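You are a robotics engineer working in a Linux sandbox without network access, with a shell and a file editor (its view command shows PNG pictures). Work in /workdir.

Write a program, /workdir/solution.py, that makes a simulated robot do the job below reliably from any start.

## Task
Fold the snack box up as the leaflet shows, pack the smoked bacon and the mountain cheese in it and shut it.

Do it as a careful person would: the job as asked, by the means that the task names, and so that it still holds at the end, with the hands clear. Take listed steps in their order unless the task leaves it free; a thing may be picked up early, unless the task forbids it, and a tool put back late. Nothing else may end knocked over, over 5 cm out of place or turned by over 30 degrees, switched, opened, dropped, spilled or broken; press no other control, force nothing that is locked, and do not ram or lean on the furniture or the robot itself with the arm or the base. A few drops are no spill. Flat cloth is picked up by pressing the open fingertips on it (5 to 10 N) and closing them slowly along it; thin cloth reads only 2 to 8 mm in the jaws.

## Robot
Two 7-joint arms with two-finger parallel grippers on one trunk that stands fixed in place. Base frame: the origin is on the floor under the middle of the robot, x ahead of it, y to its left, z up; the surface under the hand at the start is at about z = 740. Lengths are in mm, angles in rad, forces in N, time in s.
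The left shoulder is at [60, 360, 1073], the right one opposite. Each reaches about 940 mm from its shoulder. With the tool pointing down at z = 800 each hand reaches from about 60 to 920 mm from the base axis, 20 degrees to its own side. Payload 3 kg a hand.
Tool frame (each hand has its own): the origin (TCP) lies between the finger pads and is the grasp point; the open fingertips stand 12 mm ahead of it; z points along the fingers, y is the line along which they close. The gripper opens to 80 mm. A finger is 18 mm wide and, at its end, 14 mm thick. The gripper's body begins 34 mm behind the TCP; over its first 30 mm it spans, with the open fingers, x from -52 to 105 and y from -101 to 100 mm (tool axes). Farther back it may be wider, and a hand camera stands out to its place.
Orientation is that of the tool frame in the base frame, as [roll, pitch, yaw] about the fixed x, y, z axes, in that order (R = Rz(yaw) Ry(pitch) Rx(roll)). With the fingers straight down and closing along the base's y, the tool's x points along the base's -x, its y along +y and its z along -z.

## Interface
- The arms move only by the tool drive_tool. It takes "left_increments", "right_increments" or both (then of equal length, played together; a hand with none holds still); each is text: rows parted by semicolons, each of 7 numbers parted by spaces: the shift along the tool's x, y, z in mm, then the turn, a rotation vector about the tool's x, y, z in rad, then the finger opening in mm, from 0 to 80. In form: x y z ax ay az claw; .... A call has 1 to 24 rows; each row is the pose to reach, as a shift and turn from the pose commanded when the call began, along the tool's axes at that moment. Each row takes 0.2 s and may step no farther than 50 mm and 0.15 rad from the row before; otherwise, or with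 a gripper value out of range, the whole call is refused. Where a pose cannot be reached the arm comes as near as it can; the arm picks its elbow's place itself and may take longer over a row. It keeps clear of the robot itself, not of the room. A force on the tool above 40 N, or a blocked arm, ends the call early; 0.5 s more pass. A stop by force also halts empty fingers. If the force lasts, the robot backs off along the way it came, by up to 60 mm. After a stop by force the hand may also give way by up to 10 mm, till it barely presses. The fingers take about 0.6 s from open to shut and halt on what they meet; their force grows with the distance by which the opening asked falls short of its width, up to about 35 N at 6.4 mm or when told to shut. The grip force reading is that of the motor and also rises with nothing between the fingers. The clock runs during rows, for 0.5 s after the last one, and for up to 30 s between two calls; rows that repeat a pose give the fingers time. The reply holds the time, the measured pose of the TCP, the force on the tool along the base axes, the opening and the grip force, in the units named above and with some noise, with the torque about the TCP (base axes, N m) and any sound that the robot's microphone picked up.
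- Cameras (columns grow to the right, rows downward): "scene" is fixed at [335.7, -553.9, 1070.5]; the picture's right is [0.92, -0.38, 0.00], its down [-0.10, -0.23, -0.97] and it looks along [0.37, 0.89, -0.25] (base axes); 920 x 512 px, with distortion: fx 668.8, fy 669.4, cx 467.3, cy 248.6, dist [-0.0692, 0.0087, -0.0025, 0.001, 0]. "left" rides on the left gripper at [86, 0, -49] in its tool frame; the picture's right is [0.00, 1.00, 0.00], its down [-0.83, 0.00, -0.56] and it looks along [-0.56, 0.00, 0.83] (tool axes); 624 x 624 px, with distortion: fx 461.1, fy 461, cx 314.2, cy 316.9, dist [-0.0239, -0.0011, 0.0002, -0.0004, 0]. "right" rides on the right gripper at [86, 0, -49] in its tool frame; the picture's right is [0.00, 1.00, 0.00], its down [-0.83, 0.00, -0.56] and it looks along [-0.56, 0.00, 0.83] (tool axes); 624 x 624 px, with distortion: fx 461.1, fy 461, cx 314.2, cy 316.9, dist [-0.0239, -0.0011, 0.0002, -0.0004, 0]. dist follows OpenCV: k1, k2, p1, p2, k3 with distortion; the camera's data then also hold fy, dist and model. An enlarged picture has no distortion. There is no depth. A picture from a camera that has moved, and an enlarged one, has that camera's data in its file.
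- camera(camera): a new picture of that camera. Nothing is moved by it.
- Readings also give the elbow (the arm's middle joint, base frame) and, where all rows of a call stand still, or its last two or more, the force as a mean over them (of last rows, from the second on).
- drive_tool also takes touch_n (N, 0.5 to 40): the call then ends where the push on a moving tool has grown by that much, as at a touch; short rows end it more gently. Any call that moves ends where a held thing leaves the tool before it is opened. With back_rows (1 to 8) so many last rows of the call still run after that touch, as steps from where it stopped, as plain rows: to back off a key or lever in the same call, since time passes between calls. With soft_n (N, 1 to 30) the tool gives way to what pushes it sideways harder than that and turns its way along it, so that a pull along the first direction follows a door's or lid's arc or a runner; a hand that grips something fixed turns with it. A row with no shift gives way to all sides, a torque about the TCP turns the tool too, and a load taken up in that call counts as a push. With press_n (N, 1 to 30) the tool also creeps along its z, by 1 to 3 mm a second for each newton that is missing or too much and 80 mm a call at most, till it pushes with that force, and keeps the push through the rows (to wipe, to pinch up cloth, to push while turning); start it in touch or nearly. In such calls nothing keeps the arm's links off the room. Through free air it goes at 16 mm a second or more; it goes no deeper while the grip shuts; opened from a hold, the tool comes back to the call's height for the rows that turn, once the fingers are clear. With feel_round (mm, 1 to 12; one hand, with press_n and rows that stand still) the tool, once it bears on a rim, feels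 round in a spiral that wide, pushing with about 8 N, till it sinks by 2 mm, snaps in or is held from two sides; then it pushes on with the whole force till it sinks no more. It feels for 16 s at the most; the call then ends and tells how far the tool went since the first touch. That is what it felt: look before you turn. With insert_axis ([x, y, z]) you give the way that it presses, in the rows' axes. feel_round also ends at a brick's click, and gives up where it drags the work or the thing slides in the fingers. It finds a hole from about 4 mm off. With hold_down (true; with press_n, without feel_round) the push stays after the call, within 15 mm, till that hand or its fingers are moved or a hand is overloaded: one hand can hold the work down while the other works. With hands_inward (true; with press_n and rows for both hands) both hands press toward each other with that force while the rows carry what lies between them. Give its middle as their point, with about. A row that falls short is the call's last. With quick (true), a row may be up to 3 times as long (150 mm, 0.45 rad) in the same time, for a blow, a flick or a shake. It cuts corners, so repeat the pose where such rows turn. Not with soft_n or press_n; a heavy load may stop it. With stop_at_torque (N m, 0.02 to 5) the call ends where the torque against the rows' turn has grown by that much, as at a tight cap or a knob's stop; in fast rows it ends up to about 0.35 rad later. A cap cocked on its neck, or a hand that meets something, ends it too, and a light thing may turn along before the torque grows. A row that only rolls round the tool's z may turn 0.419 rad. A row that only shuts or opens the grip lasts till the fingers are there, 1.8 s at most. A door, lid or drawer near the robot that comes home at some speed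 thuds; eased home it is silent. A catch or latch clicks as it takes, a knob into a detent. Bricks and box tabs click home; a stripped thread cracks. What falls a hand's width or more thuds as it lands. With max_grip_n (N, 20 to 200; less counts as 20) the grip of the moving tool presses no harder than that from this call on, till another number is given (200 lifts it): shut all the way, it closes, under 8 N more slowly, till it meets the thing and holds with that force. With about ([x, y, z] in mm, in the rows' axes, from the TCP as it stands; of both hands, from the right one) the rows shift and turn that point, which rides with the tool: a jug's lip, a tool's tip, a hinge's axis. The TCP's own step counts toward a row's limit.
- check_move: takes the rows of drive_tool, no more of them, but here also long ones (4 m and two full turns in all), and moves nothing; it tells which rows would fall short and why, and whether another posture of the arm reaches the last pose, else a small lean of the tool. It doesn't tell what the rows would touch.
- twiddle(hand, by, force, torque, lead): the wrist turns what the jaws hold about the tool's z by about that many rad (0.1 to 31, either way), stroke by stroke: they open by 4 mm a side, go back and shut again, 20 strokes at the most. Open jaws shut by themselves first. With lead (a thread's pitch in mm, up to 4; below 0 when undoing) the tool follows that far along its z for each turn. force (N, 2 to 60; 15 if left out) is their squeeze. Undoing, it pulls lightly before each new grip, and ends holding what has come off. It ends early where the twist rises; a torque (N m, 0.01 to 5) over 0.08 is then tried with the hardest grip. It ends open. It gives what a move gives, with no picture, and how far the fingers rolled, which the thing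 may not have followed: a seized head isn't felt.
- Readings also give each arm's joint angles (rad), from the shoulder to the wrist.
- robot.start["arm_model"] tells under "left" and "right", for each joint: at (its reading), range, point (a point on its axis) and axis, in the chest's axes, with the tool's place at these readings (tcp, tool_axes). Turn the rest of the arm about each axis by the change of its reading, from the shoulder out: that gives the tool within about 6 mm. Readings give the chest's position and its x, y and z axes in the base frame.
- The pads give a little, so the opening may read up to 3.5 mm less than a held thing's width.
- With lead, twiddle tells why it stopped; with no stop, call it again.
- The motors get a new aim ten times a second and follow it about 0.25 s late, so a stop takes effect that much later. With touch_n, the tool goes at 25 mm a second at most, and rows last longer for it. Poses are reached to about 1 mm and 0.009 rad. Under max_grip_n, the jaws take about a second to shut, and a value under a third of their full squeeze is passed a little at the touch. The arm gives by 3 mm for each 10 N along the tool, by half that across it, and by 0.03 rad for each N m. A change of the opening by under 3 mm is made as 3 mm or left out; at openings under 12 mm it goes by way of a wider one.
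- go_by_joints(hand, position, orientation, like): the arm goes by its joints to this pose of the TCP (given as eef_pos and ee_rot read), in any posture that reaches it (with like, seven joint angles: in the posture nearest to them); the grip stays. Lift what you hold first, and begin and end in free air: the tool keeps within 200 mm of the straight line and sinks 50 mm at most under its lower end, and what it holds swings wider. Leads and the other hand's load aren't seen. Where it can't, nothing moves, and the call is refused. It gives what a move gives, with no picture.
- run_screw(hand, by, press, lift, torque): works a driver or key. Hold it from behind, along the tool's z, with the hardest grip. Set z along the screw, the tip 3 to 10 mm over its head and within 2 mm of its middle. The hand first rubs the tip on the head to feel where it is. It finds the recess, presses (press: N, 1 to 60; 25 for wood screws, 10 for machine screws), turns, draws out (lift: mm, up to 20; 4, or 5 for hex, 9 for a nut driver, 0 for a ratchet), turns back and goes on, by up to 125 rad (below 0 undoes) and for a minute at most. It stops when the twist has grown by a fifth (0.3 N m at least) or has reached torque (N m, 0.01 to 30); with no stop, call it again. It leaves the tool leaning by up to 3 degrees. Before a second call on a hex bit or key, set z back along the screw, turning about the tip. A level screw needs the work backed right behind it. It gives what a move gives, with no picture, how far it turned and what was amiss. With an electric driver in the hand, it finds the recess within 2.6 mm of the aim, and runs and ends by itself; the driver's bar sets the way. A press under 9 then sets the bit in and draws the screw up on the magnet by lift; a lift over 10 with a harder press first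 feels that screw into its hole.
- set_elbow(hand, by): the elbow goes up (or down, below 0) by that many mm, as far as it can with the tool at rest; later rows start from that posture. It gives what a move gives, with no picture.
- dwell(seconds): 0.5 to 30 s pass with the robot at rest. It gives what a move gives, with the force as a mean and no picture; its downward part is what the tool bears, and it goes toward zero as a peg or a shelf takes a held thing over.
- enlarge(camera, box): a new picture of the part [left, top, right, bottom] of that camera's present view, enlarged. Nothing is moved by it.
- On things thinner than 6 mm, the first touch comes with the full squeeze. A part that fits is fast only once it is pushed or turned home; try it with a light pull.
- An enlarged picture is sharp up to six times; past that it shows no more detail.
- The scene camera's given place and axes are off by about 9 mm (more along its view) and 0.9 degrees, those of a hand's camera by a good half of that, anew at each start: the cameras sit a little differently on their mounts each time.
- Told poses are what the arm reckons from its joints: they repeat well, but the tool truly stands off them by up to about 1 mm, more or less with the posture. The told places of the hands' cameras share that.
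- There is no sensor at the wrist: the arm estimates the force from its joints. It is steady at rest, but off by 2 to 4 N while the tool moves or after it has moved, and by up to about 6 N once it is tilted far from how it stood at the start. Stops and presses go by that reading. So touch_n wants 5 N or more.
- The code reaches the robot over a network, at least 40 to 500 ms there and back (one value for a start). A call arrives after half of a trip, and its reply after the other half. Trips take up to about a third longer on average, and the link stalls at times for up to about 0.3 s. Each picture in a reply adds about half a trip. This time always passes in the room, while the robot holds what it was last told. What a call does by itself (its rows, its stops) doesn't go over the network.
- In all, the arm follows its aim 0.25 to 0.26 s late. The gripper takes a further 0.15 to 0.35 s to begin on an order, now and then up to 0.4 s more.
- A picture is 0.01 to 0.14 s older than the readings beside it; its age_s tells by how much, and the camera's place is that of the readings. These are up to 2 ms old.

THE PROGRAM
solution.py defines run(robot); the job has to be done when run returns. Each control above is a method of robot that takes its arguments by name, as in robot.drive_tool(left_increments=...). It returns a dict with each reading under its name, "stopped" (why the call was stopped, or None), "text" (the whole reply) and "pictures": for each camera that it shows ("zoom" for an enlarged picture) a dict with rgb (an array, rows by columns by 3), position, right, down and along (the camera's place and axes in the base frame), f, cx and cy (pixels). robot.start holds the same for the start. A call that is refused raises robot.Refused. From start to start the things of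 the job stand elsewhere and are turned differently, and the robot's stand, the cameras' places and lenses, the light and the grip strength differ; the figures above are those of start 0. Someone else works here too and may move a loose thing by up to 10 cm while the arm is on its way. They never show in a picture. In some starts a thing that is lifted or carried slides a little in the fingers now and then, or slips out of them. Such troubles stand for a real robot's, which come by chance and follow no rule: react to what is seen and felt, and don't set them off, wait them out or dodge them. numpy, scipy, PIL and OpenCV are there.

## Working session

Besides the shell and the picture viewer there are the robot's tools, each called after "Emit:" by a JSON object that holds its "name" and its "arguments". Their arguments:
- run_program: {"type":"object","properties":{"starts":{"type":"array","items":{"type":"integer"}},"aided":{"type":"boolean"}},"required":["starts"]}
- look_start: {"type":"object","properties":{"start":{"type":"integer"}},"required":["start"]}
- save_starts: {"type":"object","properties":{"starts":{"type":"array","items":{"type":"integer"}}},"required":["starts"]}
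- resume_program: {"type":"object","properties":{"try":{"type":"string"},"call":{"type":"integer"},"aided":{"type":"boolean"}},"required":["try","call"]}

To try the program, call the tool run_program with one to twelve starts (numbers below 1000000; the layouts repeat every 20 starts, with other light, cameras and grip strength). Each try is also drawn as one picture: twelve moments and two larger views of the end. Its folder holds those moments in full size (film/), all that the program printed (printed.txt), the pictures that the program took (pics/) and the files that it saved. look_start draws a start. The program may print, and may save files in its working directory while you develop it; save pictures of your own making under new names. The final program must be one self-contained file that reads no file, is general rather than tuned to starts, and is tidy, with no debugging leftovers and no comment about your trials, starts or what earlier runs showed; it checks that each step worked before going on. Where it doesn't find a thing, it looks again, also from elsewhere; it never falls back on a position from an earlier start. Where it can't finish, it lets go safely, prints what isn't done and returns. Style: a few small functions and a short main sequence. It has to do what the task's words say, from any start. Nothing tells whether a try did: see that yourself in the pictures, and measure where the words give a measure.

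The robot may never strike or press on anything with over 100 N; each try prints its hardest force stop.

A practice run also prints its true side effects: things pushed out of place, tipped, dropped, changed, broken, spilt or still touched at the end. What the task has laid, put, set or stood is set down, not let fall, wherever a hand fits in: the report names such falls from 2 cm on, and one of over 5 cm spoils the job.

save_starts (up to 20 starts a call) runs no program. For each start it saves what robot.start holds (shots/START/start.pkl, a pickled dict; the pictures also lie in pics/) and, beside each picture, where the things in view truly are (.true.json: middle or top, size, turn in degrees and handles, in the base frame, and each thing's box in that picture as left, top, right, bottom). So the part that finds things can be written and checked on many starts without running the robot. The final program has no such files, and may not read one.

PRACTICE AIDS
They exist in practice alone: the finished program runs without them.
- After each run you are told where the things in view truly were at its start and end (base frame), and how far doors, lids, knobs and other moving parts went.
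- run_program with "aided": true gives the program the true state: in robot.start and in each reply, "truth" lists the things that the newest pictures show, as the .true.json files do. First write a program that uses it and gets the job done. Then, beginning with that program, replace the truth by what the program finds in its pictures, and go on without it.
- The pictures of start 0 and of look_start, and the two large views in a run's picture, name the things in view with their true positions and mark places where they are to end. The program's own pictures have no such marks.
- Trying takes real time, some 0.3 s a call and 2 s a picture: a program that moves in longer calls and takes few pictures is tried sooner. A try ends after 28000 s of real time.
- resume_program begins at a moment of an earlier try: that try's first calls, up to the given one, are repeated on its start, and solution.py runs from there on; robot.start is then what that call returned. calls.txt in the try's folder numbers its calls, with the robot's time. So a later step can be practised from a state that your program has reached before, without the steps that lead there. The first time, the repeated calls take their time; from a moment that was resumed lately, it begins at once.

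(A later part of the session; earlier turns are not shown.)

Emit:
{"name": "run_program", "arguments": {"starts": [6,0,8,12,3,17], "aided": true}}

```text
start 6: the program ran to its end; ended at 972 s after 361 calls; force stops 1, the hardest at 40 N; side effects: none; picture: runs/060_start6/film.png
truly, at the start (base frame, mm): snack box middle [680.0, 127.0, 741.0], turned 0.0 degrees; smoked bacon middle [702.0, -226.0, 757.0], turned -87.0 degrees; snack box inside top [680.0, 129.0, 743.0], turned 0.0 degrees; mountain cheese middle [610.0, -231.0, 757.0], turned -87.0 degrees; snack box left back ear middle [564.0, 247.0, 741.0], turned to 0.0 degrees (shut 90.0, open 0.0); snack box left side middle [565.0, 127.0, 741.0], turned to 0.0 degrees (shut 90.0, open 0.0); snack box back wall middle [680.0, 248.0, 741.0], turned to -0.0 degrees (shut 90.0, open 0.0); snack box left lid wing middle [573.0, 366.0, 741.0], turned to 0.0 degrees (shut 90.0, open 0.0); picnic board middle [656.0, -228.0, 744.0], turned -87.0 degrees; snack box lid middle [679.0, 364.0, 741.0], turned to 0.0 degrees (shut 90.0, open 0.0); snack box left front ear middle [566.0, 4.0, 741.0], turned to -0.0 degrees (shut 90.0, open 0.0); snack box inner wall middle [682.0, -48.0, 741.0], turned to 0.0 degrees (shut 90.0, open 0.0); snack box right back ear middle [795.0, 248.0, 741.0], turned to 0.0 degrees (shut 90.0, open 0.0); snack box front wall middle [681.0, 7.0, 741.0], turned to -0.0 degrees (shut 90.0, open 0.0); snack box wall top middle [681.0, -21.0, 741.0], turned to -0.0 degrees (shut 90.0, open 0.0); snack box right side middle [796.0, 128.0, 741.0], turned to 0.0 degrees (shut 90.0, open 0.0)
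truly, at the end (base frame, mm): snack box middle [561.0, -37.0, 741.0], turned -1.0 degrees; snack box inside top [561.0, -35.0, 743.0], turned -1.0 degrees; picnic board middle [656.0, -228.0, 744.0], turned -87.0 degrees; snack box wall top middle [560.0, -131.0, 790.0], turned to 89.2 degrees (shut 90.0, open 0.0); snack box front wall middle [560.0, -134.0, 766.0], turned to 89.4 degrees (shut 90.0, open 0.0); snack box inner wall middle [560.0, -127.0, 766.0], turned to 90.0 degrees (shut 90.0, open 0.0); snack box lid flap middle [560.0, -123.0, 766.0], turned to 87.0 degrees (shut 90.0, open 0.0); snack box left front ear middle [497.0, -129.0, 766.0], turned to 89.6 degrees (shut 90.0, open 0.0); snack box lid middle [561.0, -31.0, 788.0], turned to 92.8 degrees (shut 90.0, open 0.0); snack box left back ear middle [498.0, 57.0, 766.0], turned to 89.5 degrees (shut 90.0, open 0.0); snack box left lid wing middle [475.0, -32.0, 769.0], turned to 91.7 degrees (shut 90.0, open 0.0); snack box back wall middle [563.0, 60.0, 766.0], turned to 88.3 degrees (shut 90.0, open 0.0); snack box left side middle [469.0, -36.0, 766.0], turned to 89.3 degrees (shut 90.0, open 0.0); snack box right lid wing middle [649.0, -35.0, 769.0], turned to 87.7 degrees (shut 90.0, open 0.0); snack box right side middle [653.0, -38.0, 766.0], turned to 89.3 degrees (shut 90.0, open 0.0)
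truly, parts that move: snack box left back ear turns from 90 (shut) to 0 (open) degrees: 0 at the start, -41.4 to 144.1 on the way, 89.5 at the end; snack box left side turns from 90 (shut) to 0 (open) degrees: 0 at the start, -0.1 to 150.4 on the way, 89.3 at the end; snack box back wall turns from 90 (shut) to 0 (open) degrees: -0 at the start, -0.3 to 90.5 on the way, 88.3 at the end; snack box left lid wing turns from 90 (shut) to 0 (open) degrees: 0 at the start, -1.1 to 155.5 on the way, 91.7 at the end; snack box lid turns from 90 (shut) to 0 (open) degrees: 0 at the start, -1.1 to 92.8 on the way, 92.8 at the end; snack box left front ear turns from 90 (shut) to 0 (open) degrees: -0 at the start, -43.8 to 146.1 on the way, 89.6 at the end; snack box inner wall turns from 90 (shut) to 0 (open) degrees: 0 at the start, 0 to 108.7 on the way, 90 at the end; snack box right back ear turns from 90 (shut) to 0 (open) degrees: 0 at the start, -11.8 to 145.6 on the way, 89.5 at the end
 50 c27 edge 461 blank [680.6 127.3   0.3] board [ 655. -228.   93.]
  c49 lift_panel/catch_edge stopped in row 4 (right hand): the force on the tool passed its limit at 40 N
the far side: stopped in row 4 (right hand): the force on the tool passed its limit at 40 N (the readings are from after the stop); the commanded pose is now the measured one
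126 c54 #14 find 0.85 moved [-6.6 -0.2  0.9] fs=0(0)
187 c74 #16 l 0.77 moved [-5.2 -0.2  0.8] fs=83(82)
  c77 pin/elbow_up right hand: row 1
237 c93 #18 l 0.75 moved [ 7.8 -1.7 -1.4] ns=14(18)
  c96 park/elbow_up left hand: row 1
288 c108 #20 l 0.61 ns=87(88) nfe=0(-22) nbe=0(-21)
306 c115 #21 l 0.64 nbe=-18(-21)
328 c122 #22 l 0.68 nbe=85(84)
331 c124 #23 l 0.74 ERR [ 2.6 -0.1 -0.2] fbe=-2(-1)
350 c130 #24 l 0.76 fbe=84(85)
  c133 pin/elbow_up left hand: row 1
367 c138 #25 r 0.61 ffe=0(-1)
386 c144 #26 r 0.81 ffe=83(84)
390 c146 #27 r 0.69 nfe=-21(-22)
411 c153 #28 r 0.66 nfe=84(85)
  c177 fold_front/lock_front heard: click, click
566 c217 #34 l 0.80 moved [-5.5  0.2  1. ] fwg=87(87)
610 c232 #36 l 0.60 moved [ 8.8 -4.  -1.3] ERR [-7.7  2.5  3.4] nwg=79(72)
612 c234 #37 l 0.68 moved [ 3.7 -2.  -3.4] ERR [-3.6  0.5  0. ]
636 c241 #38 l 0.82 nwg=93(92)
714 c274 #42 l 0.90 f=63(64)
775 c297 #46 find 0.74 bw=90 l=87(-1)
903 c341 #53 find 0.72 bw=89(88) l=86(92) f=63(87)
972 c361 #54 find 0.76 ERR [ 0.6  5.6 -0.1] bw=95(88) l=83(93) f=63(87)
The box is folded, packed and shut.
steps: fs c27, sub c27, ns c74, nbe c108, fbe c122, ffe c130, nfe c144, fw c153, fw c184, sb c184, nw c217, f c241, sb c241, rl c274, pb c297, pc c310, sl c322

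start 0: the program ran to its end; ended at 517 s after 230 calls; force stops 1, the hardest at 40 N; side effects: snack box front is still touched; snack box inner is still touched; picture: runs/060_start0/film.png
truly, at the start (base frame, mm): snack box middle [634.0, 247.0, 741.0], turned -27.0 degrees; smoked bacon middle [712.0, -77.0, 757.0], turned -94.0 degrees; snack box inside top [634.0, 248.0, 743.0], turned -27.0 degrees; mountain cheese middle [620.0, -70.0, 757.0], turned -94.0 degrees; snack box left side middle [530.0, 299.0, 741.0], turned to 0.0 degrees (shut 90.0, open 0.0); snack box left back ear middle [584.0, 406.0, 741.0], turned to 0.0 degrees (shut 90.0, open 0.0); snack box left front ear middle [475.0, 189.0, 741.0], turned to -0.0 degrees (shut 90.0, open 0.0); snack box back wall middle [688.0, 355.0, 741.0], turned to -0.0 degrees (shut 90.0, open 0.0); snack box front wall middle [579.0, 139.0, 741.0], turned to -0.0 degrees (shut 90.0, open 0.0); picnic board middle [666.0, -73.0, 744.0], turned -94.0 degrees; snack box left lid wing middle [646.0, 508.0, 741.0], turned to 0.0 degrees (shut 90.0, open 0.0); snack box wall top middle [567.0, 114.0, 741.0], turned to -0.0 degrees (shut 90.0, open 0.0); snack box inner wall middle [555.0, 90.0, 741.0], turned to 0.0 degrees (shut 90.0, open 0.0); snack box lid middle [739.0, 458.0, 741.0], turned to 0.0 degrees (shut 90.0, open 0.0); snack box right side middle [737.0, 195.0, 741.0], turned to 0.0 degrees (shut 90.0, open 0.0); snack box right back ear middle [791.0, 303.0, 741.0], turned to 0.0 degrees (shut 90.0, open 0.0)
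truly, at the end (base frame, mm): snack box middle [563.0, 82.0, 828.0], turned -6.0 degrees; smoked bacon middle [712.0, -77.0, 757.0], turned -94.0 degrees; snack box inside top [563.0, 84.0, 829.0], turned -6.0 degrees; mountain cheese middle [620.0, -70.0, 757.0], turned -94.0 degrees; snack box front wall middle [554.0, -4.0, 880.0], turned to 88.6 degrees (shut 90.0, open 0.0); snack box inner wall middle [556.0, 12.0, 877.0], turned to 60.3 degrees (shut 90.0, open 0.0); snack box wall top middle [555.0, 6.0, 901.0], turned to 96.3 degrees (shut 90.0, open 0.0); snack box left front ear middle [493.0, 6.0, 878.0], turned to 89.5 degrees (shut 90.0, open 0.0); snack box left side middle [473.0, 98.0, 851.0], turned to 90.0 degrees (shut 90.0, open 0.0); snack box right side middle [655.0, 80.0, 851.0], turned to 90.0 degrees (shut 90.0, open 0.0); picnic board middle [666.0, -73.0, 744.0], turned -94.0 degrees; snack box left back ear middle [509.0, 187.0, 823.0], turned to 82.4 degrees (shut 90.0, open 0.0); snack box right back ear middle [637.0, 174.0, 823.0], turned to 83.5 degrees (shut 90.0, open 0.0); snack box back wall middle [575.0, 197.0, 794.0], turned to 2.3 degrees (shut 90.0, open 0.0); snack box lid flap middle [597.0, 417.0, 746.0], turned to 0.4 degrees (shut 90.0, open 0.0); snack box lid middle [586.0, 309.0, 769.0], turned to 2.4 degrees (shut 90.0, open 0.0)
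truly, parts that move: snack box left side turns from 90 (shut) to 0 (open) degrees: 0 at the start, 0 to 149.4 on the way, 90 at the end; snack box left back ear turns from 90 (shut) to 0 (open) degrees: 0 at the start, -39.3 to 143.1 on the way, 82.4 at the end; snack box left front ear turns from 90 (shut) to 0 (open) degrees: -0 at the start, -39.3 to 146.6 on the way, 89.5 at the end; snack box back wall turns from 90 (shut) to 0 (open) degrees: -0 at the start, -0.1 to 2.4 on the way, 2.3 at the end; snack box front wall turns from 90 (shut) to 0 (open) degrees: -0 at the start, -0 to 92.4 on the way, 88.6 at the end; snack box left lid wing turns from 90 (shut) to 0 (open) degrees: 0 at the start, 0 to 0.1 on the way, 0 at the end; snack box wall top turns from 90 (shut) to 0 (open) degrees: -0 at the start, -0 to 96.5 on the way, 96.3 at the end; snack box inner wall turns from 90 (shut) to 0 (open) degrees: 0 at the start, 0 to 62.5 on the way, 60.3 at the end
 41 c27 edge 461 blank [633.5 248.  -26.6] board [665. -73. -96.]
 71 c38 #12 find 0.91 moved [16.6 -2.6 -6.7]
144 c68 #16 l 0.78 moved [-5.6  0.1  0.9] fs=83(83)
185 c86 #18 l 0.76 moved [ 9.3 -2.6 -1.9] ERR [-0.1  3.3  0.8] ns=12(16)
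211 c99 #20 l 0.75 moved [ 5.3 -0.6 -1.5] ERR [1.3 4.6 1.3] ns=13(21)
213 c101 #21 l 0.77 ERR [1.2 2.8 0.8]
237 c112 #22 l 0.65 moved [ 6.8  0.1 -2.9] ERR [2.2 7.5 1.6] ns=-2(18)
243 c115 #23 l 0.85 moved [ 3.8 -8.  -1.8]
276 c129 #25 l 0.68 ERR [1.8 3.1 1. ]
299 c140 #26 l 0.78 moved [ 5.3 -3.9 -2.6] ERR [0.8 3.8 1. ] ns=13(20)
318 c147 #27 l 0.80 ERR [0.6 3.2 0.8]
341 c154 #28 l 0.61 ns=86(87) nfe=0(-18) nbe=0(-18)
357 c161 #29 l 0.81 nbe=-15(-18)
375 c168 #30 l 0.64 nbe=83(83)
378 c170 #31 l 0.71 fbe=-2(-1)
395 c176 #32 l 0.74 fbe=83(84)
408 c183 #33 r 0.65 ffe=-2(-1)
425 c189 #34 r 0.82 ffe=83(84)
428 c191 #35 r 0.75 nfe=-16(-18)
447 c198 #36 r 0.64 nfe=83(85)
  c219 fold_front/roll_front stopped in row 2 (left hand): the force on the tool passed its limit at 40 N
the front wall: stopped in row 2 (left hand): the force on the tool passed its limit at 40 N (the readings are from after the stop); the commanded pose is now the measured one
511 c228 #40 find FAILED 0.30 ERR [ 16.3 181.6   0.1] fw=38(89) wt=30(96) iw=12(60)
Not done: finding the box, and all that follows it.
steps: fs c27, sub c27, ns c68, sub c112, nbe c154, fbe c168, ffe c176, nfe c189, fw c198

start 8: the program ran to its end; ended at 847 s after 369 calls; force stops 0; side effects: none; picture: runs/060_start8/film.png
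truly, at the start (base frame, mm): snack box middle [484.0, 273.0, 741.0], turned 31.0 degrees; smoked bacon middle [544.0, -63.0, 757.0], turned -103.0 degrees; snack box inside top [483.0, 274.0, 743.0], turned 31.0 degrees; mountain cheese middle [454.0, -42.0, 757.0], turned -103.0 degrees; picnic board middle [499.0, -52.0, 744.0], turned -103.0 degrees; snack box right side middle [583.0, 332.0, 741.0], turned to 0.0 degrees (shut 90.0, open 0.0); snack box back wall middle [422.0, 377.0, 741.0], turned to -0.0 degrees (shut 90.0, open 0.0); snack box right back ear middle [522.0, 435.0, 741.0], turned to 0.0 degrees (shut 90.0, open 0.0); snack box left side middle [384.0, 214.0, 741.0], turned to 0.0 degrees (shut 90.0, open 0.0); snack box left back ear middle [323.0, 318.0, 741.0], turned to 0.0 degrees (shut 90.0, open 0.0); snack box front wall middle [545.0, 169.0, 741.0], turned to -0.0 degrees (shut 90.0, open 0.0); snack box lid middle [364.0, 476.0, 741.0], turned to -0.0 degrees (shut 90.0, open 0.0); snack box right front ear middle [646.0, 226.0, 741.0], turned to -0.0 degrees (shut 90.0, open 0.0); snack box right lid wing middle [453.0, 533.0, 741.0], turned to 0.0 degrees (shut 90.0, open 0.0); snack box wall top middle [559.0, 145.0, 741.0], turned to -0.0 degrees (shut 90.0, open 0.0); leaflet middle [784.0, 251.0, 873.0], turned -93.0 degrees
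truly, at the end (base frame, mm): snack box middle [486.0, 157.0, 742.0], turned -2.0 degrees; smoked bacon middle [543.0, -61.0, 757.0], turned -105.0 degrees; snack box inside top [486.0, 159.0, 743.0], turned -2.0 degrees; mountain cheese middle [454.0, -40.0, 757.0], turned -104.0 degrees; picnic board middle [497.0, -46.0, 744.0], turned -107.0 degrees; snack box lid flap middle [498.0, 504.0, 742.0], turned to 0.0 degrees (shut 90.0, open 0.0); snack box wall top middle [483.0, 64.0, 790.0], turned to 88.5 degrees (shut 90.0, open 0.0); snack box front wall middle [482.0, 61.0, 766.0], turned to 89.4 degrees (shut 90.0, open 0.0); snack box inner wall middle [483.0, 68.0, 766.0], turned to 90.6 degrees (shut 90.0, open 0.0); snack box lid middle [494.0, 394.0, 741.0], turned to 0.0 degrees (shut 90.0, open 0.0); snack box right lid wing middle [582.0, 394.0, 760.0], turned to 87.7 degrees (shut 90.0, open 0.0); snack box left lid wing middle [388.0, 400.0, 742.0], turned to 0.0 degrees (shut 90.0, open 0.0); snack box left side middle [394.0, 161.0, 766.0], turned to 89.2 degrees (shut 90.0, open 0.0); snack box right side middle [578.0, 154.0, 766.0], turned to 89.2 degrees (shut 90.0, open 0.0); snack box back wall middle [490.0, 278.0, 742.0], turned to -0.0 degrees (shut 90.0, open 0.0); snack box right back ear middle [554.0, 252.0, 766.0], turned to 82.8 degrees (shut 90.0, open 0.0)
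truly, parts that move: snack box right side turns from 90 (shut) to 0 (open) degrees: 0 at the start, 0 to 143.3 on the way, 89.2 at the end; snack box back wall turns from 90 (shut) to 0 (open) degrees: -0 at the start, -0.2 to 0.1 on the way, -0 at the end; snack box right back ear turns from 90 (shut) to 0 (open) degrees: 0 at the start, -19.9 to 143.1 on the way, 82.8 at the end; snack box left side turns from 90 (shut) to 0 (open) degrees: 0 at the start, 0 to 148.9 on the way, 89.2 at the end; snack box left back ear turns from 90 (shut) to 0 (open) degrees: 0 at the start, -37.2 to 144.3 on the way, 83.4 at the end; snack box front wall turns from 90 (shut) to 0 (open) degrees: -0 at the start, -0 to 92 on the way, 89.4 at the end; snack box lid turns from 90 (shut) to 0 (open) degrees: -0 at the start, -0 to -0 on the way, 0 at the end; snack box right front ear turns from 90 (shut) to 0 (open) degrees: -0 at the start, -19.9 to 145.3 on the way, 89.6 at the end
 41 c27 edge 312 blank [483.9 273.2  30.6] board [499. -52.  78.]
 69 c38 #12 find 0.84 moved [5.9 4.2 5.2]
142 c68 #16 l 0.62 fs=84(84)
205 c96 #20 l 0.83 moved [ 8.7 -0.1 -2.5] ERR [-0.6  3.8  0.1] ns=-18(4)
231 c109 #22 l 0.81 ns=16(17)
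273 c123 #24 l 0.58 ns=86(87) nfe=0(-17) nbe=0(-17)
289 c130 #25 l 0.77 nbe=-16(-17)
308 c137 #26 l 0.57 nbe=84(84)
311 c139 #27 l 0.82 fbe=-7(-7)
329 c146 #28 l 0.75 fbe=79(83)
342 c153 #29 r 0.77 ffe=-7(-7)
360 c159 #30 r 0.79 ffe=83(84)
362 c161 #31 r 0.79 nfe=-15(-17)
381 c168 #32 r 0.68 nfe=84(85)
  c193 fold_front/lock_front heard: click, click
  c197 lock_front/let_go_front right hand: row 6 (row 6: the arm would meet the other arm; short by 9.0 mm and 0.0 rad)
  c199 lock_front/let_go_front right hand: row 2 (row 2: the arm would meet the other arm; short by 23.0 mm and 0.0 rad)
the front wall: a pose is out of reach
533 c237 #38 l 0.80 moved [-5.5  0.2  1.2] fwg=89(88)
611 c270 #42 l 0.90 moved [ 7.7 -3.7 -2.7] nwg=-4(0)
648 c285 #44 l 0.90 moved [ 7.5 -3.1 -3.5] nwg=-4(0)
724 c318 #48 l 0.90 moved [ 8.3 -3.9 -2.9] nwg=-6(0)
760 c333 #50 l 0.90 moved [ 5.2 -2.  -2.6] nwg=-2(0)
837 c366 #54 l 0.90 moved [ 6.8 -2.9 -1.9] nwg=-2(0)
Not done: the near wing, and all that follows it.
steps: fs c27, sub c27, ns c68, sub c68, nbe c123, fbe c137, ffe c146, nfe c159, fw c168, fw c204, sb c204, nw c237, sb c237, sb c285, sb c333

start 12: the program ran to its end; ended at 894 s after 399 calls; force stops 1, the hardest at 43 N; side effects: none; picture: runs/060_start12/film.png
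truly, at the start (base frame, mm): snack box middle [546.0, 71.0, 741.0], turned -4.0 degrees; smoked bacon middle [553.0, -264.0, 757.0], turned -91.0 degrees; snack box inside top [546.0, 73.0, 743.0], turned -4.0 degrees; mountain cheese middle [461.0, -263.0, 757.0], turned -91.0 degrees; snack box back wall middle [554.0, 192.0, 741.0], turned to -0.0 degrees (shut 90.0, open 0.0); picnic board middle [507.0, -264.0, 744.0], turned -91.0 degrees; snack box right back ear middle [669.0, 183.0, 741.0], turned to 0.0 degrees (shut 90.0, open 0.0); snack box right side middle [661.0, 63.0, 741.0], turned to 0.0 degrees (shut 90.0, open 0.0); snack box left back ear middle [439.0, 199.0, 741.0], turned to 0.0 degrees (shut 90.0, open 0.0); snack box lid middle [562.0, 307.0, 741.0], turned to 0.0 degrees (shut 90.0, open 0.0); snack box left side middle [430.0, 79.0, 741.0], turned to 0.0 degrees (shut 90.0, open 0.0); leaflet middle [832.0, 0.0, 873.0], turned -80.0 degrees; snack box right lid wing middle [668.0, 303.0, 741.0], turned to 0.0 degrees (shut 90.0, open 0.0); snack box front wall middle [537.0, -49.0, 741.0], turned to -0.0 degrees (shut 90.0, open 0.0); snack box inner wall middle [533.0, -103.0, 741.0], turned to 0.0 degrees (shut 90.0, open 0.0); snack box right front ear middle [652.0, -59.0, 741.0], turned to -0.0 degrees (shut 90.0, open 0.0)
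truly, at the end (base frame, mm): snack box middle [486.0, -76.0, 742.0], turned 0.0 degrees; smoked bacon middle [554.0, -267.0, 757.0], turned -89.0 degrees; mountain cheese middle [462.0, -268.0, 757.0], turned -89.0 degrees; picnic board middle [508.0, -269.0, 744.0], turned -90.0 degrees; snack box lid flap middle [487.0, 271.0, 742.0], turned to 0.1 degrees (shut 90.0, open 0.0); snack box wall top middle [485.0, -170.0, 790.0], turned to 89.9 degrees (shut 90.0, open 0.0); snack box front wall middle [485.0, -173.0, 766.0], turned to 89.4 degrees (shut 90.0, open 0.0); snack box left lid wing middle [401.0, 163.0, 760.0], turned to 93.2 degrees (shut 90.0, open 0.0); snack box lid middle [487.0, 160.0, 741.0], turned to 0.0 degrees (shut 90.0, open 0.0); snack box right lid wing middle [574.0, 163.0, 760.0], turned to 89.9 degrees (shut 90.0, open 0.0); snack box right side middle [578.0, -77.0, 766.0], turned to 89.2 degrees (shut 90.0, open 0.0); snack box left side middle [394.0, -76.0, 766.0], turned to 89.2 degrees (shut 90.0, open 0.0); snack box back wall middle [486.0, 44.0, 741.0], turned to -0.0 degrees (shut 90.0, open 0.0); snack box left back ear middle [421.0, 20.0, 766.0], turned to 84.6 degrees (shut 90.0, open 0.0); snack box right back ear middle [551.0, 20.0, 766.0], turned to 82.6 degrees (shut 90.0, open 0.0); red t-shirt middle [830.0, 514.0, 768.0], its own corners (two of the hem, then the upper outer ends) [[825.0, 454.0, 776.0], [805.0, 507.0, 741.0], [841.0, 567.0, 741.0], [867.0, 413.0, 755.0]], the middle of its top edge [891.0, 513.0, 743.0], 20% lying open
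truly, parts that move: snack box back wall turns from 90 (shut) to 0 (open) degrees: -0 at the start, -0.2 to -0 on the way, -0 at the end; snack box right back ear turns from 90 (shut) to 0 (open) degrees: 0 at the start, -28.9 to 142.6 on the way, 82.6 at the end; snack box right side turns from 90 (shut) to 0 (open) degrees: 0 at the start, 0 to 147 on the way, 89.2 at the end; snack box left back ear turns from 90 (shut) to 0 (open) degrees: 0 at the start, -28 to 145.9 on the way, 84.6 at the end; snack box lid turns from 90 (shut) to 0 (open) degrees: 0 at the start, 0 to 0 on the way, 0 at the end; snack box left side turns from 90 (shut) to 0 (open) degrees: 0 at the start, 0 to 146.8 on the way, 89.2 at the end; snack box right lid wing turns from 90 (shut) to 0 (open) degrees: 0 at the start, 0 to 153.3 on the way, 89.9 at the end; snack box front wall turns from 90 (shut) to 0 (open) degrees: -0 at the start, -0 to 91.4 on the way, 89.4 at the end
ft hand: row 1 (row 1: joint 5, 6 at its end (1 is at the shoulder); short by 13.0 mm and 0.105 rad)
  c358 park/elbow_up left hand: row 1
  c362 crease/lift_panel left hand: row 3 (row 3: joint 5, 6 at its end (1 is at the shoulder); short by 19.0 mm and 0.122 rad)
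the flap: a pose is out of reach
  c364 stand_back/park left hand: row 3 (row 3: joint 5, 6 at its end (1 is at the shoulder); short by 9.0 mm and 0.07 rad)
  c365 stand_back/park left hand: row 1 (row 1: joint 5, 6 at its end (1 is at the shoulder); short by 7.0 mm and 0.052 rad)
  c366 stand_back/park left hand: row 1 (row 1: joint 5, 6 at its end (1 is at the shoulder); short by 17.0 mm and 0.122 rad)
  c367 park/elbow_up left hand: row 1
  c369 find_box/view left hand: row 3 (row 3: joint 5, 6 at its end (1 is at the shoulder); short by 24.0 mm and 0.052 rad)
837 c370 #51 find 0.82 f=0(0)
  c372 pin/park left hand: row 3 (row 3: joint 5, 6 at its end (1 is at the shoulder); short by 15.0 mm and 0.087 rad)
  c373 park/elbow_up left hand: row 1
  c377 crease/lift_panel left hand: row 3 (row 3: joint 5, 6 at its end (1 is at the shoulder); short by 21.0 mm and 0.105 rad)
the flap: a pose is out of reach
  c379 stand_back/park left hand: row 3 (row 3: joint 5, 6 at its end (1 is at the shoulder); short by 13.0 mm and 0.087 rad)
  c380 park/elbow_up left hand: row 1
  c382 find_box/view left hand: row 3 (row 3: joint 5, 6 at its end (1 is at the shoulder); short by 29.0 mm and 0.052 rad)
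863 c383 #52 find 0.80 f=0(0)
  c385 pin/park left hand: row 3 (row 3: joint 5, 6 at its end (1 is at the shoulder); short by 23.0 mm and 0.122 rad)
  c386 park/elbow_up left hand: row 1
  c390 crease/lift_panel left hand: row 3 (row 3: joint 5, 6 at its end (1 is at the shoulder); short by 19.0 mm and 0.105 rad)
the flap: a pose is out of reach
  c392 stand_back/park left hand: row 3 (row 3: joint 5, 6 at its end (1 is at the shoulder); short by 21.0 mm and 0.105 rad)
  c393 park/elbow_up left hand: row 1
  c395 find_box/view left hand: row 3 (row 3: joint 5, 6 at its end (1 is at the shoulder); short by 29.0 mm and 0.052 rad)
889 c396 #53 find 0.82 f=-2(0)
  c398 stand_back/park left hand: row 3 (row 3: joint 5, 6 at its end (1 is at the shoulder); short by 23.0 mm and 0.105 rad)
  c399 park/elbow_up left hand: row 1
Not done: the flap, and all that follows it.
steps: fs c27, sub c27, sub c60, ns c97, sub c97, nbe c141, fbe c156, ffe c165, nfe c180, fw c189, fw c222, sb c222, nw c256, sb c256, sb c296, f c323

start 3: the program ran to its end; ended at 1039 s after 437 calls; force stops 0; side effects: none; picture: runs/060_start3/film.png
truly, at the start (base frame, mm): snack box middle [662.0, 243.0, 741.0], turned 53.0 degrees; smoked bacon middle [642.0, -59.0, 757.0], turned -4.0 degrees; snack box inside top [660.0, 244.0, 743.0], turned 53.0 degrees; mountain cheese middle [637.0, -151.0, 757.0], turned -4.0 degrees; snack box back wall middle [565.0, 316.0, 741.0], turned to 0.0 degrees (shut 90.0, open 0.0); snack box left back ear middle [496.0, 223.0, 741.0], turned to 0.0 degrees (shut 90.0, open 0.0); snack box lid middle [474.0, 385.0, 741.0], turned to -0.0 degrees (shut 90.0, open 0.0); snack box right back ear middle [636.0, 407.0, 741.0],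 turned to 0.0 degrees (shut 90.0, open 0.0); snack box left side middle [592.0, 150.0, 741.0], turned to 0.0 degrees (shut 90.0, open 0.0); snack box left lid wing middle [407.0, 303.0, 741.0], turned to 0.0 degrees (shut 90.0, open 0.0); snack box right side middle [732.0, 335.0, 741.0], turned to -0.0 degrees (shut 90.0, open 0.0); picnic board middle [639.0, -105.0, 744.0], turned -4.0 degrees; snack box right lid wing middle [535.0, 472.0, 741.0], turned to 0.0 degrees (shut 90.0, open 0.0); snack box front wall middle [758.0, 169.0, 741.0], turned to -0.0 degrees (shut 90.0, open 0.0); snack box lid flap middle [385.0, 453.0, 741.0], turned to -0.0 degrees (shut 90.0, open 0.0); snack box left front ear middle [689.0, 76.0, 741.0], turned to 0.0 degrees (shut 90.0, open 0.0)
truly, at the end (base frame, mm): snack box middle [562.0, 109.0, 741.0], turned 0.0 degrees; snack box inside top [562.0, 110.0, 743.0], turned 0.0 degrees; picnic board middle [641.0, -109.0, 744.0], turned -2.0 degrees; snack box wall top middle [562.0, 15.0, 790.0], turned to 88.7 degrees (shut 90.0, open 0.0); snack box front wall middle [562.0, 12.0, 766.0], turned to 89.4 degrees (shut 90.0, open 0.0); snack box inner wall middle [562.0, 19.0, 766.0], turned to 90.5 degrees (shut 90.0, open 0.0); snack box lid flap middle [562.0, 23.0, 763.0], turned to 86.9 degrees (shut 90.0, open 0.0); snack box left front ear middle [500.0, 15.0, 766.0], turned to 89.6 degrees (shut 90.0, open 0.0); snack box lid middle [562.0, 114.0, 786.0], turned to 93.1 degrees (shut 90.0, open 0.0); snack box left back ear middle [497.0, 202.0, 766.0], turned to 89.5 degrees (shut 90.0, open 0.0); snack box left lid wing middle [475.0, 112.0, 767.0], turned to 89.8 degrees (shut 90.0, open 0.0); snack box back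 wall middle [562.0, 206.0, 766.0], turned to 88.9 degrees (shut 90.0, open 0.0); snack box left side middle [470.0, 108.0, 766.0], turned to 89.4 degrees (shut 90.0, open 0.0); snack box right lid wing middle [650.0, 112.0, 767.0], turned to 87.8 degrees (shut 90.0, open 0.0); snack box right side middle [654.0, 109.0, 766.0], turned to 89.4 degrees (shut 90.0, open 0.0)
truly, parts that move: snack box back wall turns from 90 (shut) to 0 (open) degrees: 0 at the start, -0.1 to 90.5 on the way, 88.9 at the end; snack box left back ear turns from 90 (shut) to 0 (open) degrees: 0 at the start, -36.7 to 145.1 on the way, 89.5 at the end; snack box lid turns from 90 (shut) to 0 (open) degrees: -0 at the start, -1.1 to 93.1 on the way, 93.1 at the end; snack box right back ear turns from 90 (shut) to 0 (open) degrees: 0 at the start, -16 to 144.8 on the way, 89.5 at the end; snack box left side turns from 90 (shut) to 0 (open) degrees: 0 at the start, 0 to 148.8 on the way, 89.4 at the end; snack box left lid wing turns from 90 (shut) to 0 (open) degrees: 0 at the start, -0.1 to 153.4 on the way, 89.8 at the end; snack box right side turns from 90 (shut) to 0 (open) degrees: -0 at the start, -0 to 141.9 on the way, 89.4 at the end; snack box right lid wing turns from 90 (shut) to 0 (open) degrees: 0 at the start, 0 to 149.9 on the way, 87.8 at the end
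 38 c27 edge 460 blank [660.6 242.5  52.8] board [ 636. -105.  177.]
 68 c38 #12 find 0.86 moved [6.6 6.6 7.8]
138 c68 #16 l 0.73 fs=82(83)
  c78 lift_panel/catch_edge the left forearm leant on something, up to 22 N | stopped in row 6 (right hand): the arm was blocked (hand on something outside)
the near side: stopped in row 6 (right hand): the arm was blocked (hand on something outside); the commanded pose is now the measured one
  c81 park/elbow_up left hand: row 1
176 c84 #18 find 0.76 ns=4(0)
217 c102 #20 l 0.84 moved [ 6.2 -2.1 -1.4] ns=18(18)
  c105 park/elbow_up left hand: row 1
259 c117 #22 l 0.63 ns=88(87) nfe=0(-17) nbe=0(-17)
274 c124 #23 l 0.80 nbe=-15(-17)
292 c131 #24 l 0.63 nbe=84(84)
295 c133 #25 l 0.89 fbe=-4(-4)
312 c139 #26 l 0.87 fbe=83(84)
325 c146 #27 r 0.83 ffe=-4(-4)
342 c152 #28 r 0.84 ffe=84(85)
345 c154 #29 r 0.81 nfe=-16(-17)
363 c161 #30 r 0.74 nfe=83(83)
  c187 fold_front/lock_front heard: click, click
500 c227 #36 l 0.80 moved [-5.3  0.5  1.5] fwg=87(88)
537 c242 #38 l 0.89 moved [10.  -4.6 -3. ] nwg=-8(0)
572 c257 #40 l 0.83 moved [ 4.8 -2.3 -2.3] nwg=92(90)
637 c290 #44 l 0.93 f=65(64)
690 c313 #48 find 0.76 bw=92 l=85(-1)
795 c357 #55 find 0.75 bw=90(90) l=85(91) f=65(89)
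855 c377 #56 find 0.73 bw=90(89) l=85(92)
916 c397 #57 find 0.73 bw=90(89) l=85(93)
977 c417 #58 find 0.73 bw=90(89) l=85(93)
1038 c437 #59 find 0.82 bw=89(89) l=93(93) f=65(87)
The box is folded, packed and shut.
steps: fs c27, sub c27, ns c68, nbe c117, fbe c131, ffe c139, nfe c152, fw c161, fw c194, sb c194, nw c227, f c257, sb c257, rl c290, pb c313, pc c326, sl c338

start 17: the program ran to its end; ended at 945 s after 409 calls; force stops 0; side effects: none; picture: runs/060_start17/film.png
truly, at the start (base frame, mm): snack box middle [679.0, 139.0, 741.0], turned 15.0 degrees; smoked bacon middle [737.0, -176.0, 757.0], turned 88.0 degrees; snack box inside top [679.0, 141.0, 743.0], turned 15.0 degrees; mountain cheese middle [829.0, -179.0, 757.0], turned 88.0 degrees; picnic board middle [783.0, -177.0, 744.0], turned 88.0 degrees; snack box inner wall middle [724.0, -30.0, 741.0], turned to 0.0 degrees (shut 90.0, open 0.0); snack box left lid wing middle [516.0, 344.0, 741.0], turned to 0.0 degrees (shut 90.0, open 0.0); snack box left back ear middle [537.0, 226.0, 741.0], turned to 0.0 degrees (shut 90.0, open 0.0); snack box left front ear middle [598.0, -8.0, 741.0], turned to -0.0 degrees (shut 90.0, open 0.0); snack box back wall middle [648.0, 256.0, 741.0], turned to -0.0 degrees (shut 90.0, open 0.0); snack box lid middle [619.0, 368.0, 741.0], turned to 0.0 degrees (shut 90.0, open 0.0); snack box wall top middle [717.0, -4.0, 741.0], turned to -0.0 degrees (shut 90.0, open 0.0); snack box front wall middle [710.0, 22.0, 741.0], turned to -0.0 degrees (shut 90.0, open 0.0); snack box right lid wing middle [721.0, 398.0, 741.0], turned to 0.0 degrees (shut 90.0, open 0.0); snack box lid flap middle [591.0, 475.0, 741.0], turned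 to 0.0 degrees (shut 90.0, open 0.0); snack box right back ear middle [760.0, 285.0, 741.0], turned to 0.0 degrees (shut 90.0, open 0.0)
truly, at the end (base frame, mm): snack box middle [617.0, 19.0, 741.0], turned 1.0 degrees; snack box inside top [617.0, 21.0, 743.0], turned 1.0 degrees; snack box wall top middle [618.0, -74.0, 790.0], turned to 88.6 degrees (shut 90.0, open 0.0); snack box front wall middle [618.0, -78.0, 766.0], turned to 89.4 degrees (shut 90.0, open 0.0); snack box inner wall middle [618.0, -71.0, 766.0], turned to 90.5 degrees (shut 90.0, open 0.0); snack box lid flap middle [618.0, -67.0, 763.0], turned to 87.2 degrees (shut 90.0, open 0.0); snack box left front ear middle [555.0, -75.0, 766.0], turned to 89.6 degrees (shut 90.0, open 0.0); picnic board middle [783.0, -177.0, 744.0], turned 88.0 degrees; snack box lid middle [616.0, 25.0, 786.0], turned to 92.9 degrees (shut 90.0, open 0.0); snack box left back ear middle [551.0, 112.0, 766.0], turned to 89.5 degrees (shut 90.0, open 0.0); snack box left lid wing middle [529.0, 21.0, 767.0], turned to 88.5 degrees (shut 90.0, open 0.0); snack box back wall middle [615.0, 116.0, 766.0], turned to 89.2 degrees (shut 90.0, open 0.0); snack box left side middle [525.0, 18.0, 766.0], turned to 89.4 degrees (shut 90.0, open 0.0); snack box right lid wing middle [704.0, 23.0, 767.0], turned to 89.0 degrees (shut 90.0, open 0.0); snack box right side middle [708.0, 20.0, 766.0], turned to 89.4 degrees (shut 90.0, open 0.0)
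truly, parts that move: snack box inner wall turns from 90 (shut) to 0 (open) degrees: 0 at the start, -0.4 to 109.7 on the way, 90.5 at the end; snack box left lid wing turns from 90 (shut) to 0 (open) degrees: 0 at the start, -0.2 to 151.3 on the way, 88.5 at the end; snack box left back ear turns from 90 (shut) to 0 (open) degrees: 0 at the start, -27.9 to 146.2 on the way, 89.5 at the end; snack box left front ear turns from 90 (shut) to 0 (open) degrees: -0 at the start, -27.9 to 148.3 on the way, 89.6 at the end; snack box back wall turns from 90 (shut) to 0 (open) degrees: -0 at the start, -0.2 to 90.5 on the way, 89.2 at the end; snack box lid turns from 90 (shut) to 0 (open) degrees: 0 at the start, 0 to 92.9 on the way, 92.9 at the end; snack box wall top turns from 90 (shut) to 0 (open) degrees: -0 at the start, -0 to 91.9 on the way, 88.6 at the end; snack box front wall turns from 90 (shut) to 0 (open) degrees: -0 at the start, -0 to 92.5 on the way, 89.4 at the end
 39 c27 edge 511 blank [679.  138.8  14.8] board [ 782. -177.  -93.]
 65 c37 #12 find 0.82 moved [3.1 1.4 2.8]
118 c57 #14 l 0.62 ERR [ 1.   3.7 -0.5] fs=83(83)
159 c75 #16 l 0.76 moved [ 9.9 -2.6 -2.6] ERR [-1.3  2.9  0.4] ns=-4(0)
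184 c88 #18 l 0.72 ns=17(18)
226 c102 #20 l 0.57 ns=85(86) nfe=0(-12) nbe=0(-12)
241 c109 #21 l 0.79 nbe=-10(-12)
259 c116 #22 l 0.58 nbe=85(85)
262 c118 #23 l 0.76 fbe=-4(-4)
279 c124 #24 l 0.68 fbe=81(83)
293 c131 #25 r 0.77 ffe=-4(-4)
310 c137 #26 r 0.81 ffe=83(83)
312 c139 #27 r 0.80 nfe=-10(-12)
330 c146 #28 r 0.71 nfe=85(86)
  c171 fold_front/lock_front heard: click, click
466 c211 #34 l 0.79 moved [-5.1  0.3  1.4] fwg=91(89)
504 c226 #36 l 0.76 moved [ 9.8 -4.1 -2.5] nwg=-6(0)
540 c241 #38 l 0.77 moved [ 8.3 -4.1 -3.6] nwg=-4(0)
615 c274 #42 l 0.76 moved [ 8.5 -4.1 -2.6] nwg=-4(0)
650 c289 #44 l 0.75 moved [ 4.4 -2.5 -2.3] nwg=90(89)
718 c322 #48 l 0.85 f=61(63)
770 c345 #52 find 0.64 bw=90 l=88(5)
883 c389 #59 find 0.63 bw=90(90) l=86(93) f=61(88)
945 c409 #60 find 0.67 bw=89(89) l=89(93)
The box is folded, packed and shut.
steps: fs c27, sub c27, ns c57, nbe c102, fbe c116, ffe c124, nfe c137, fw c146, fw c178, sb c178, nw c211, sb c241, f c289, sb c289, rl c322, pb c345, pc c358, sl c370
```

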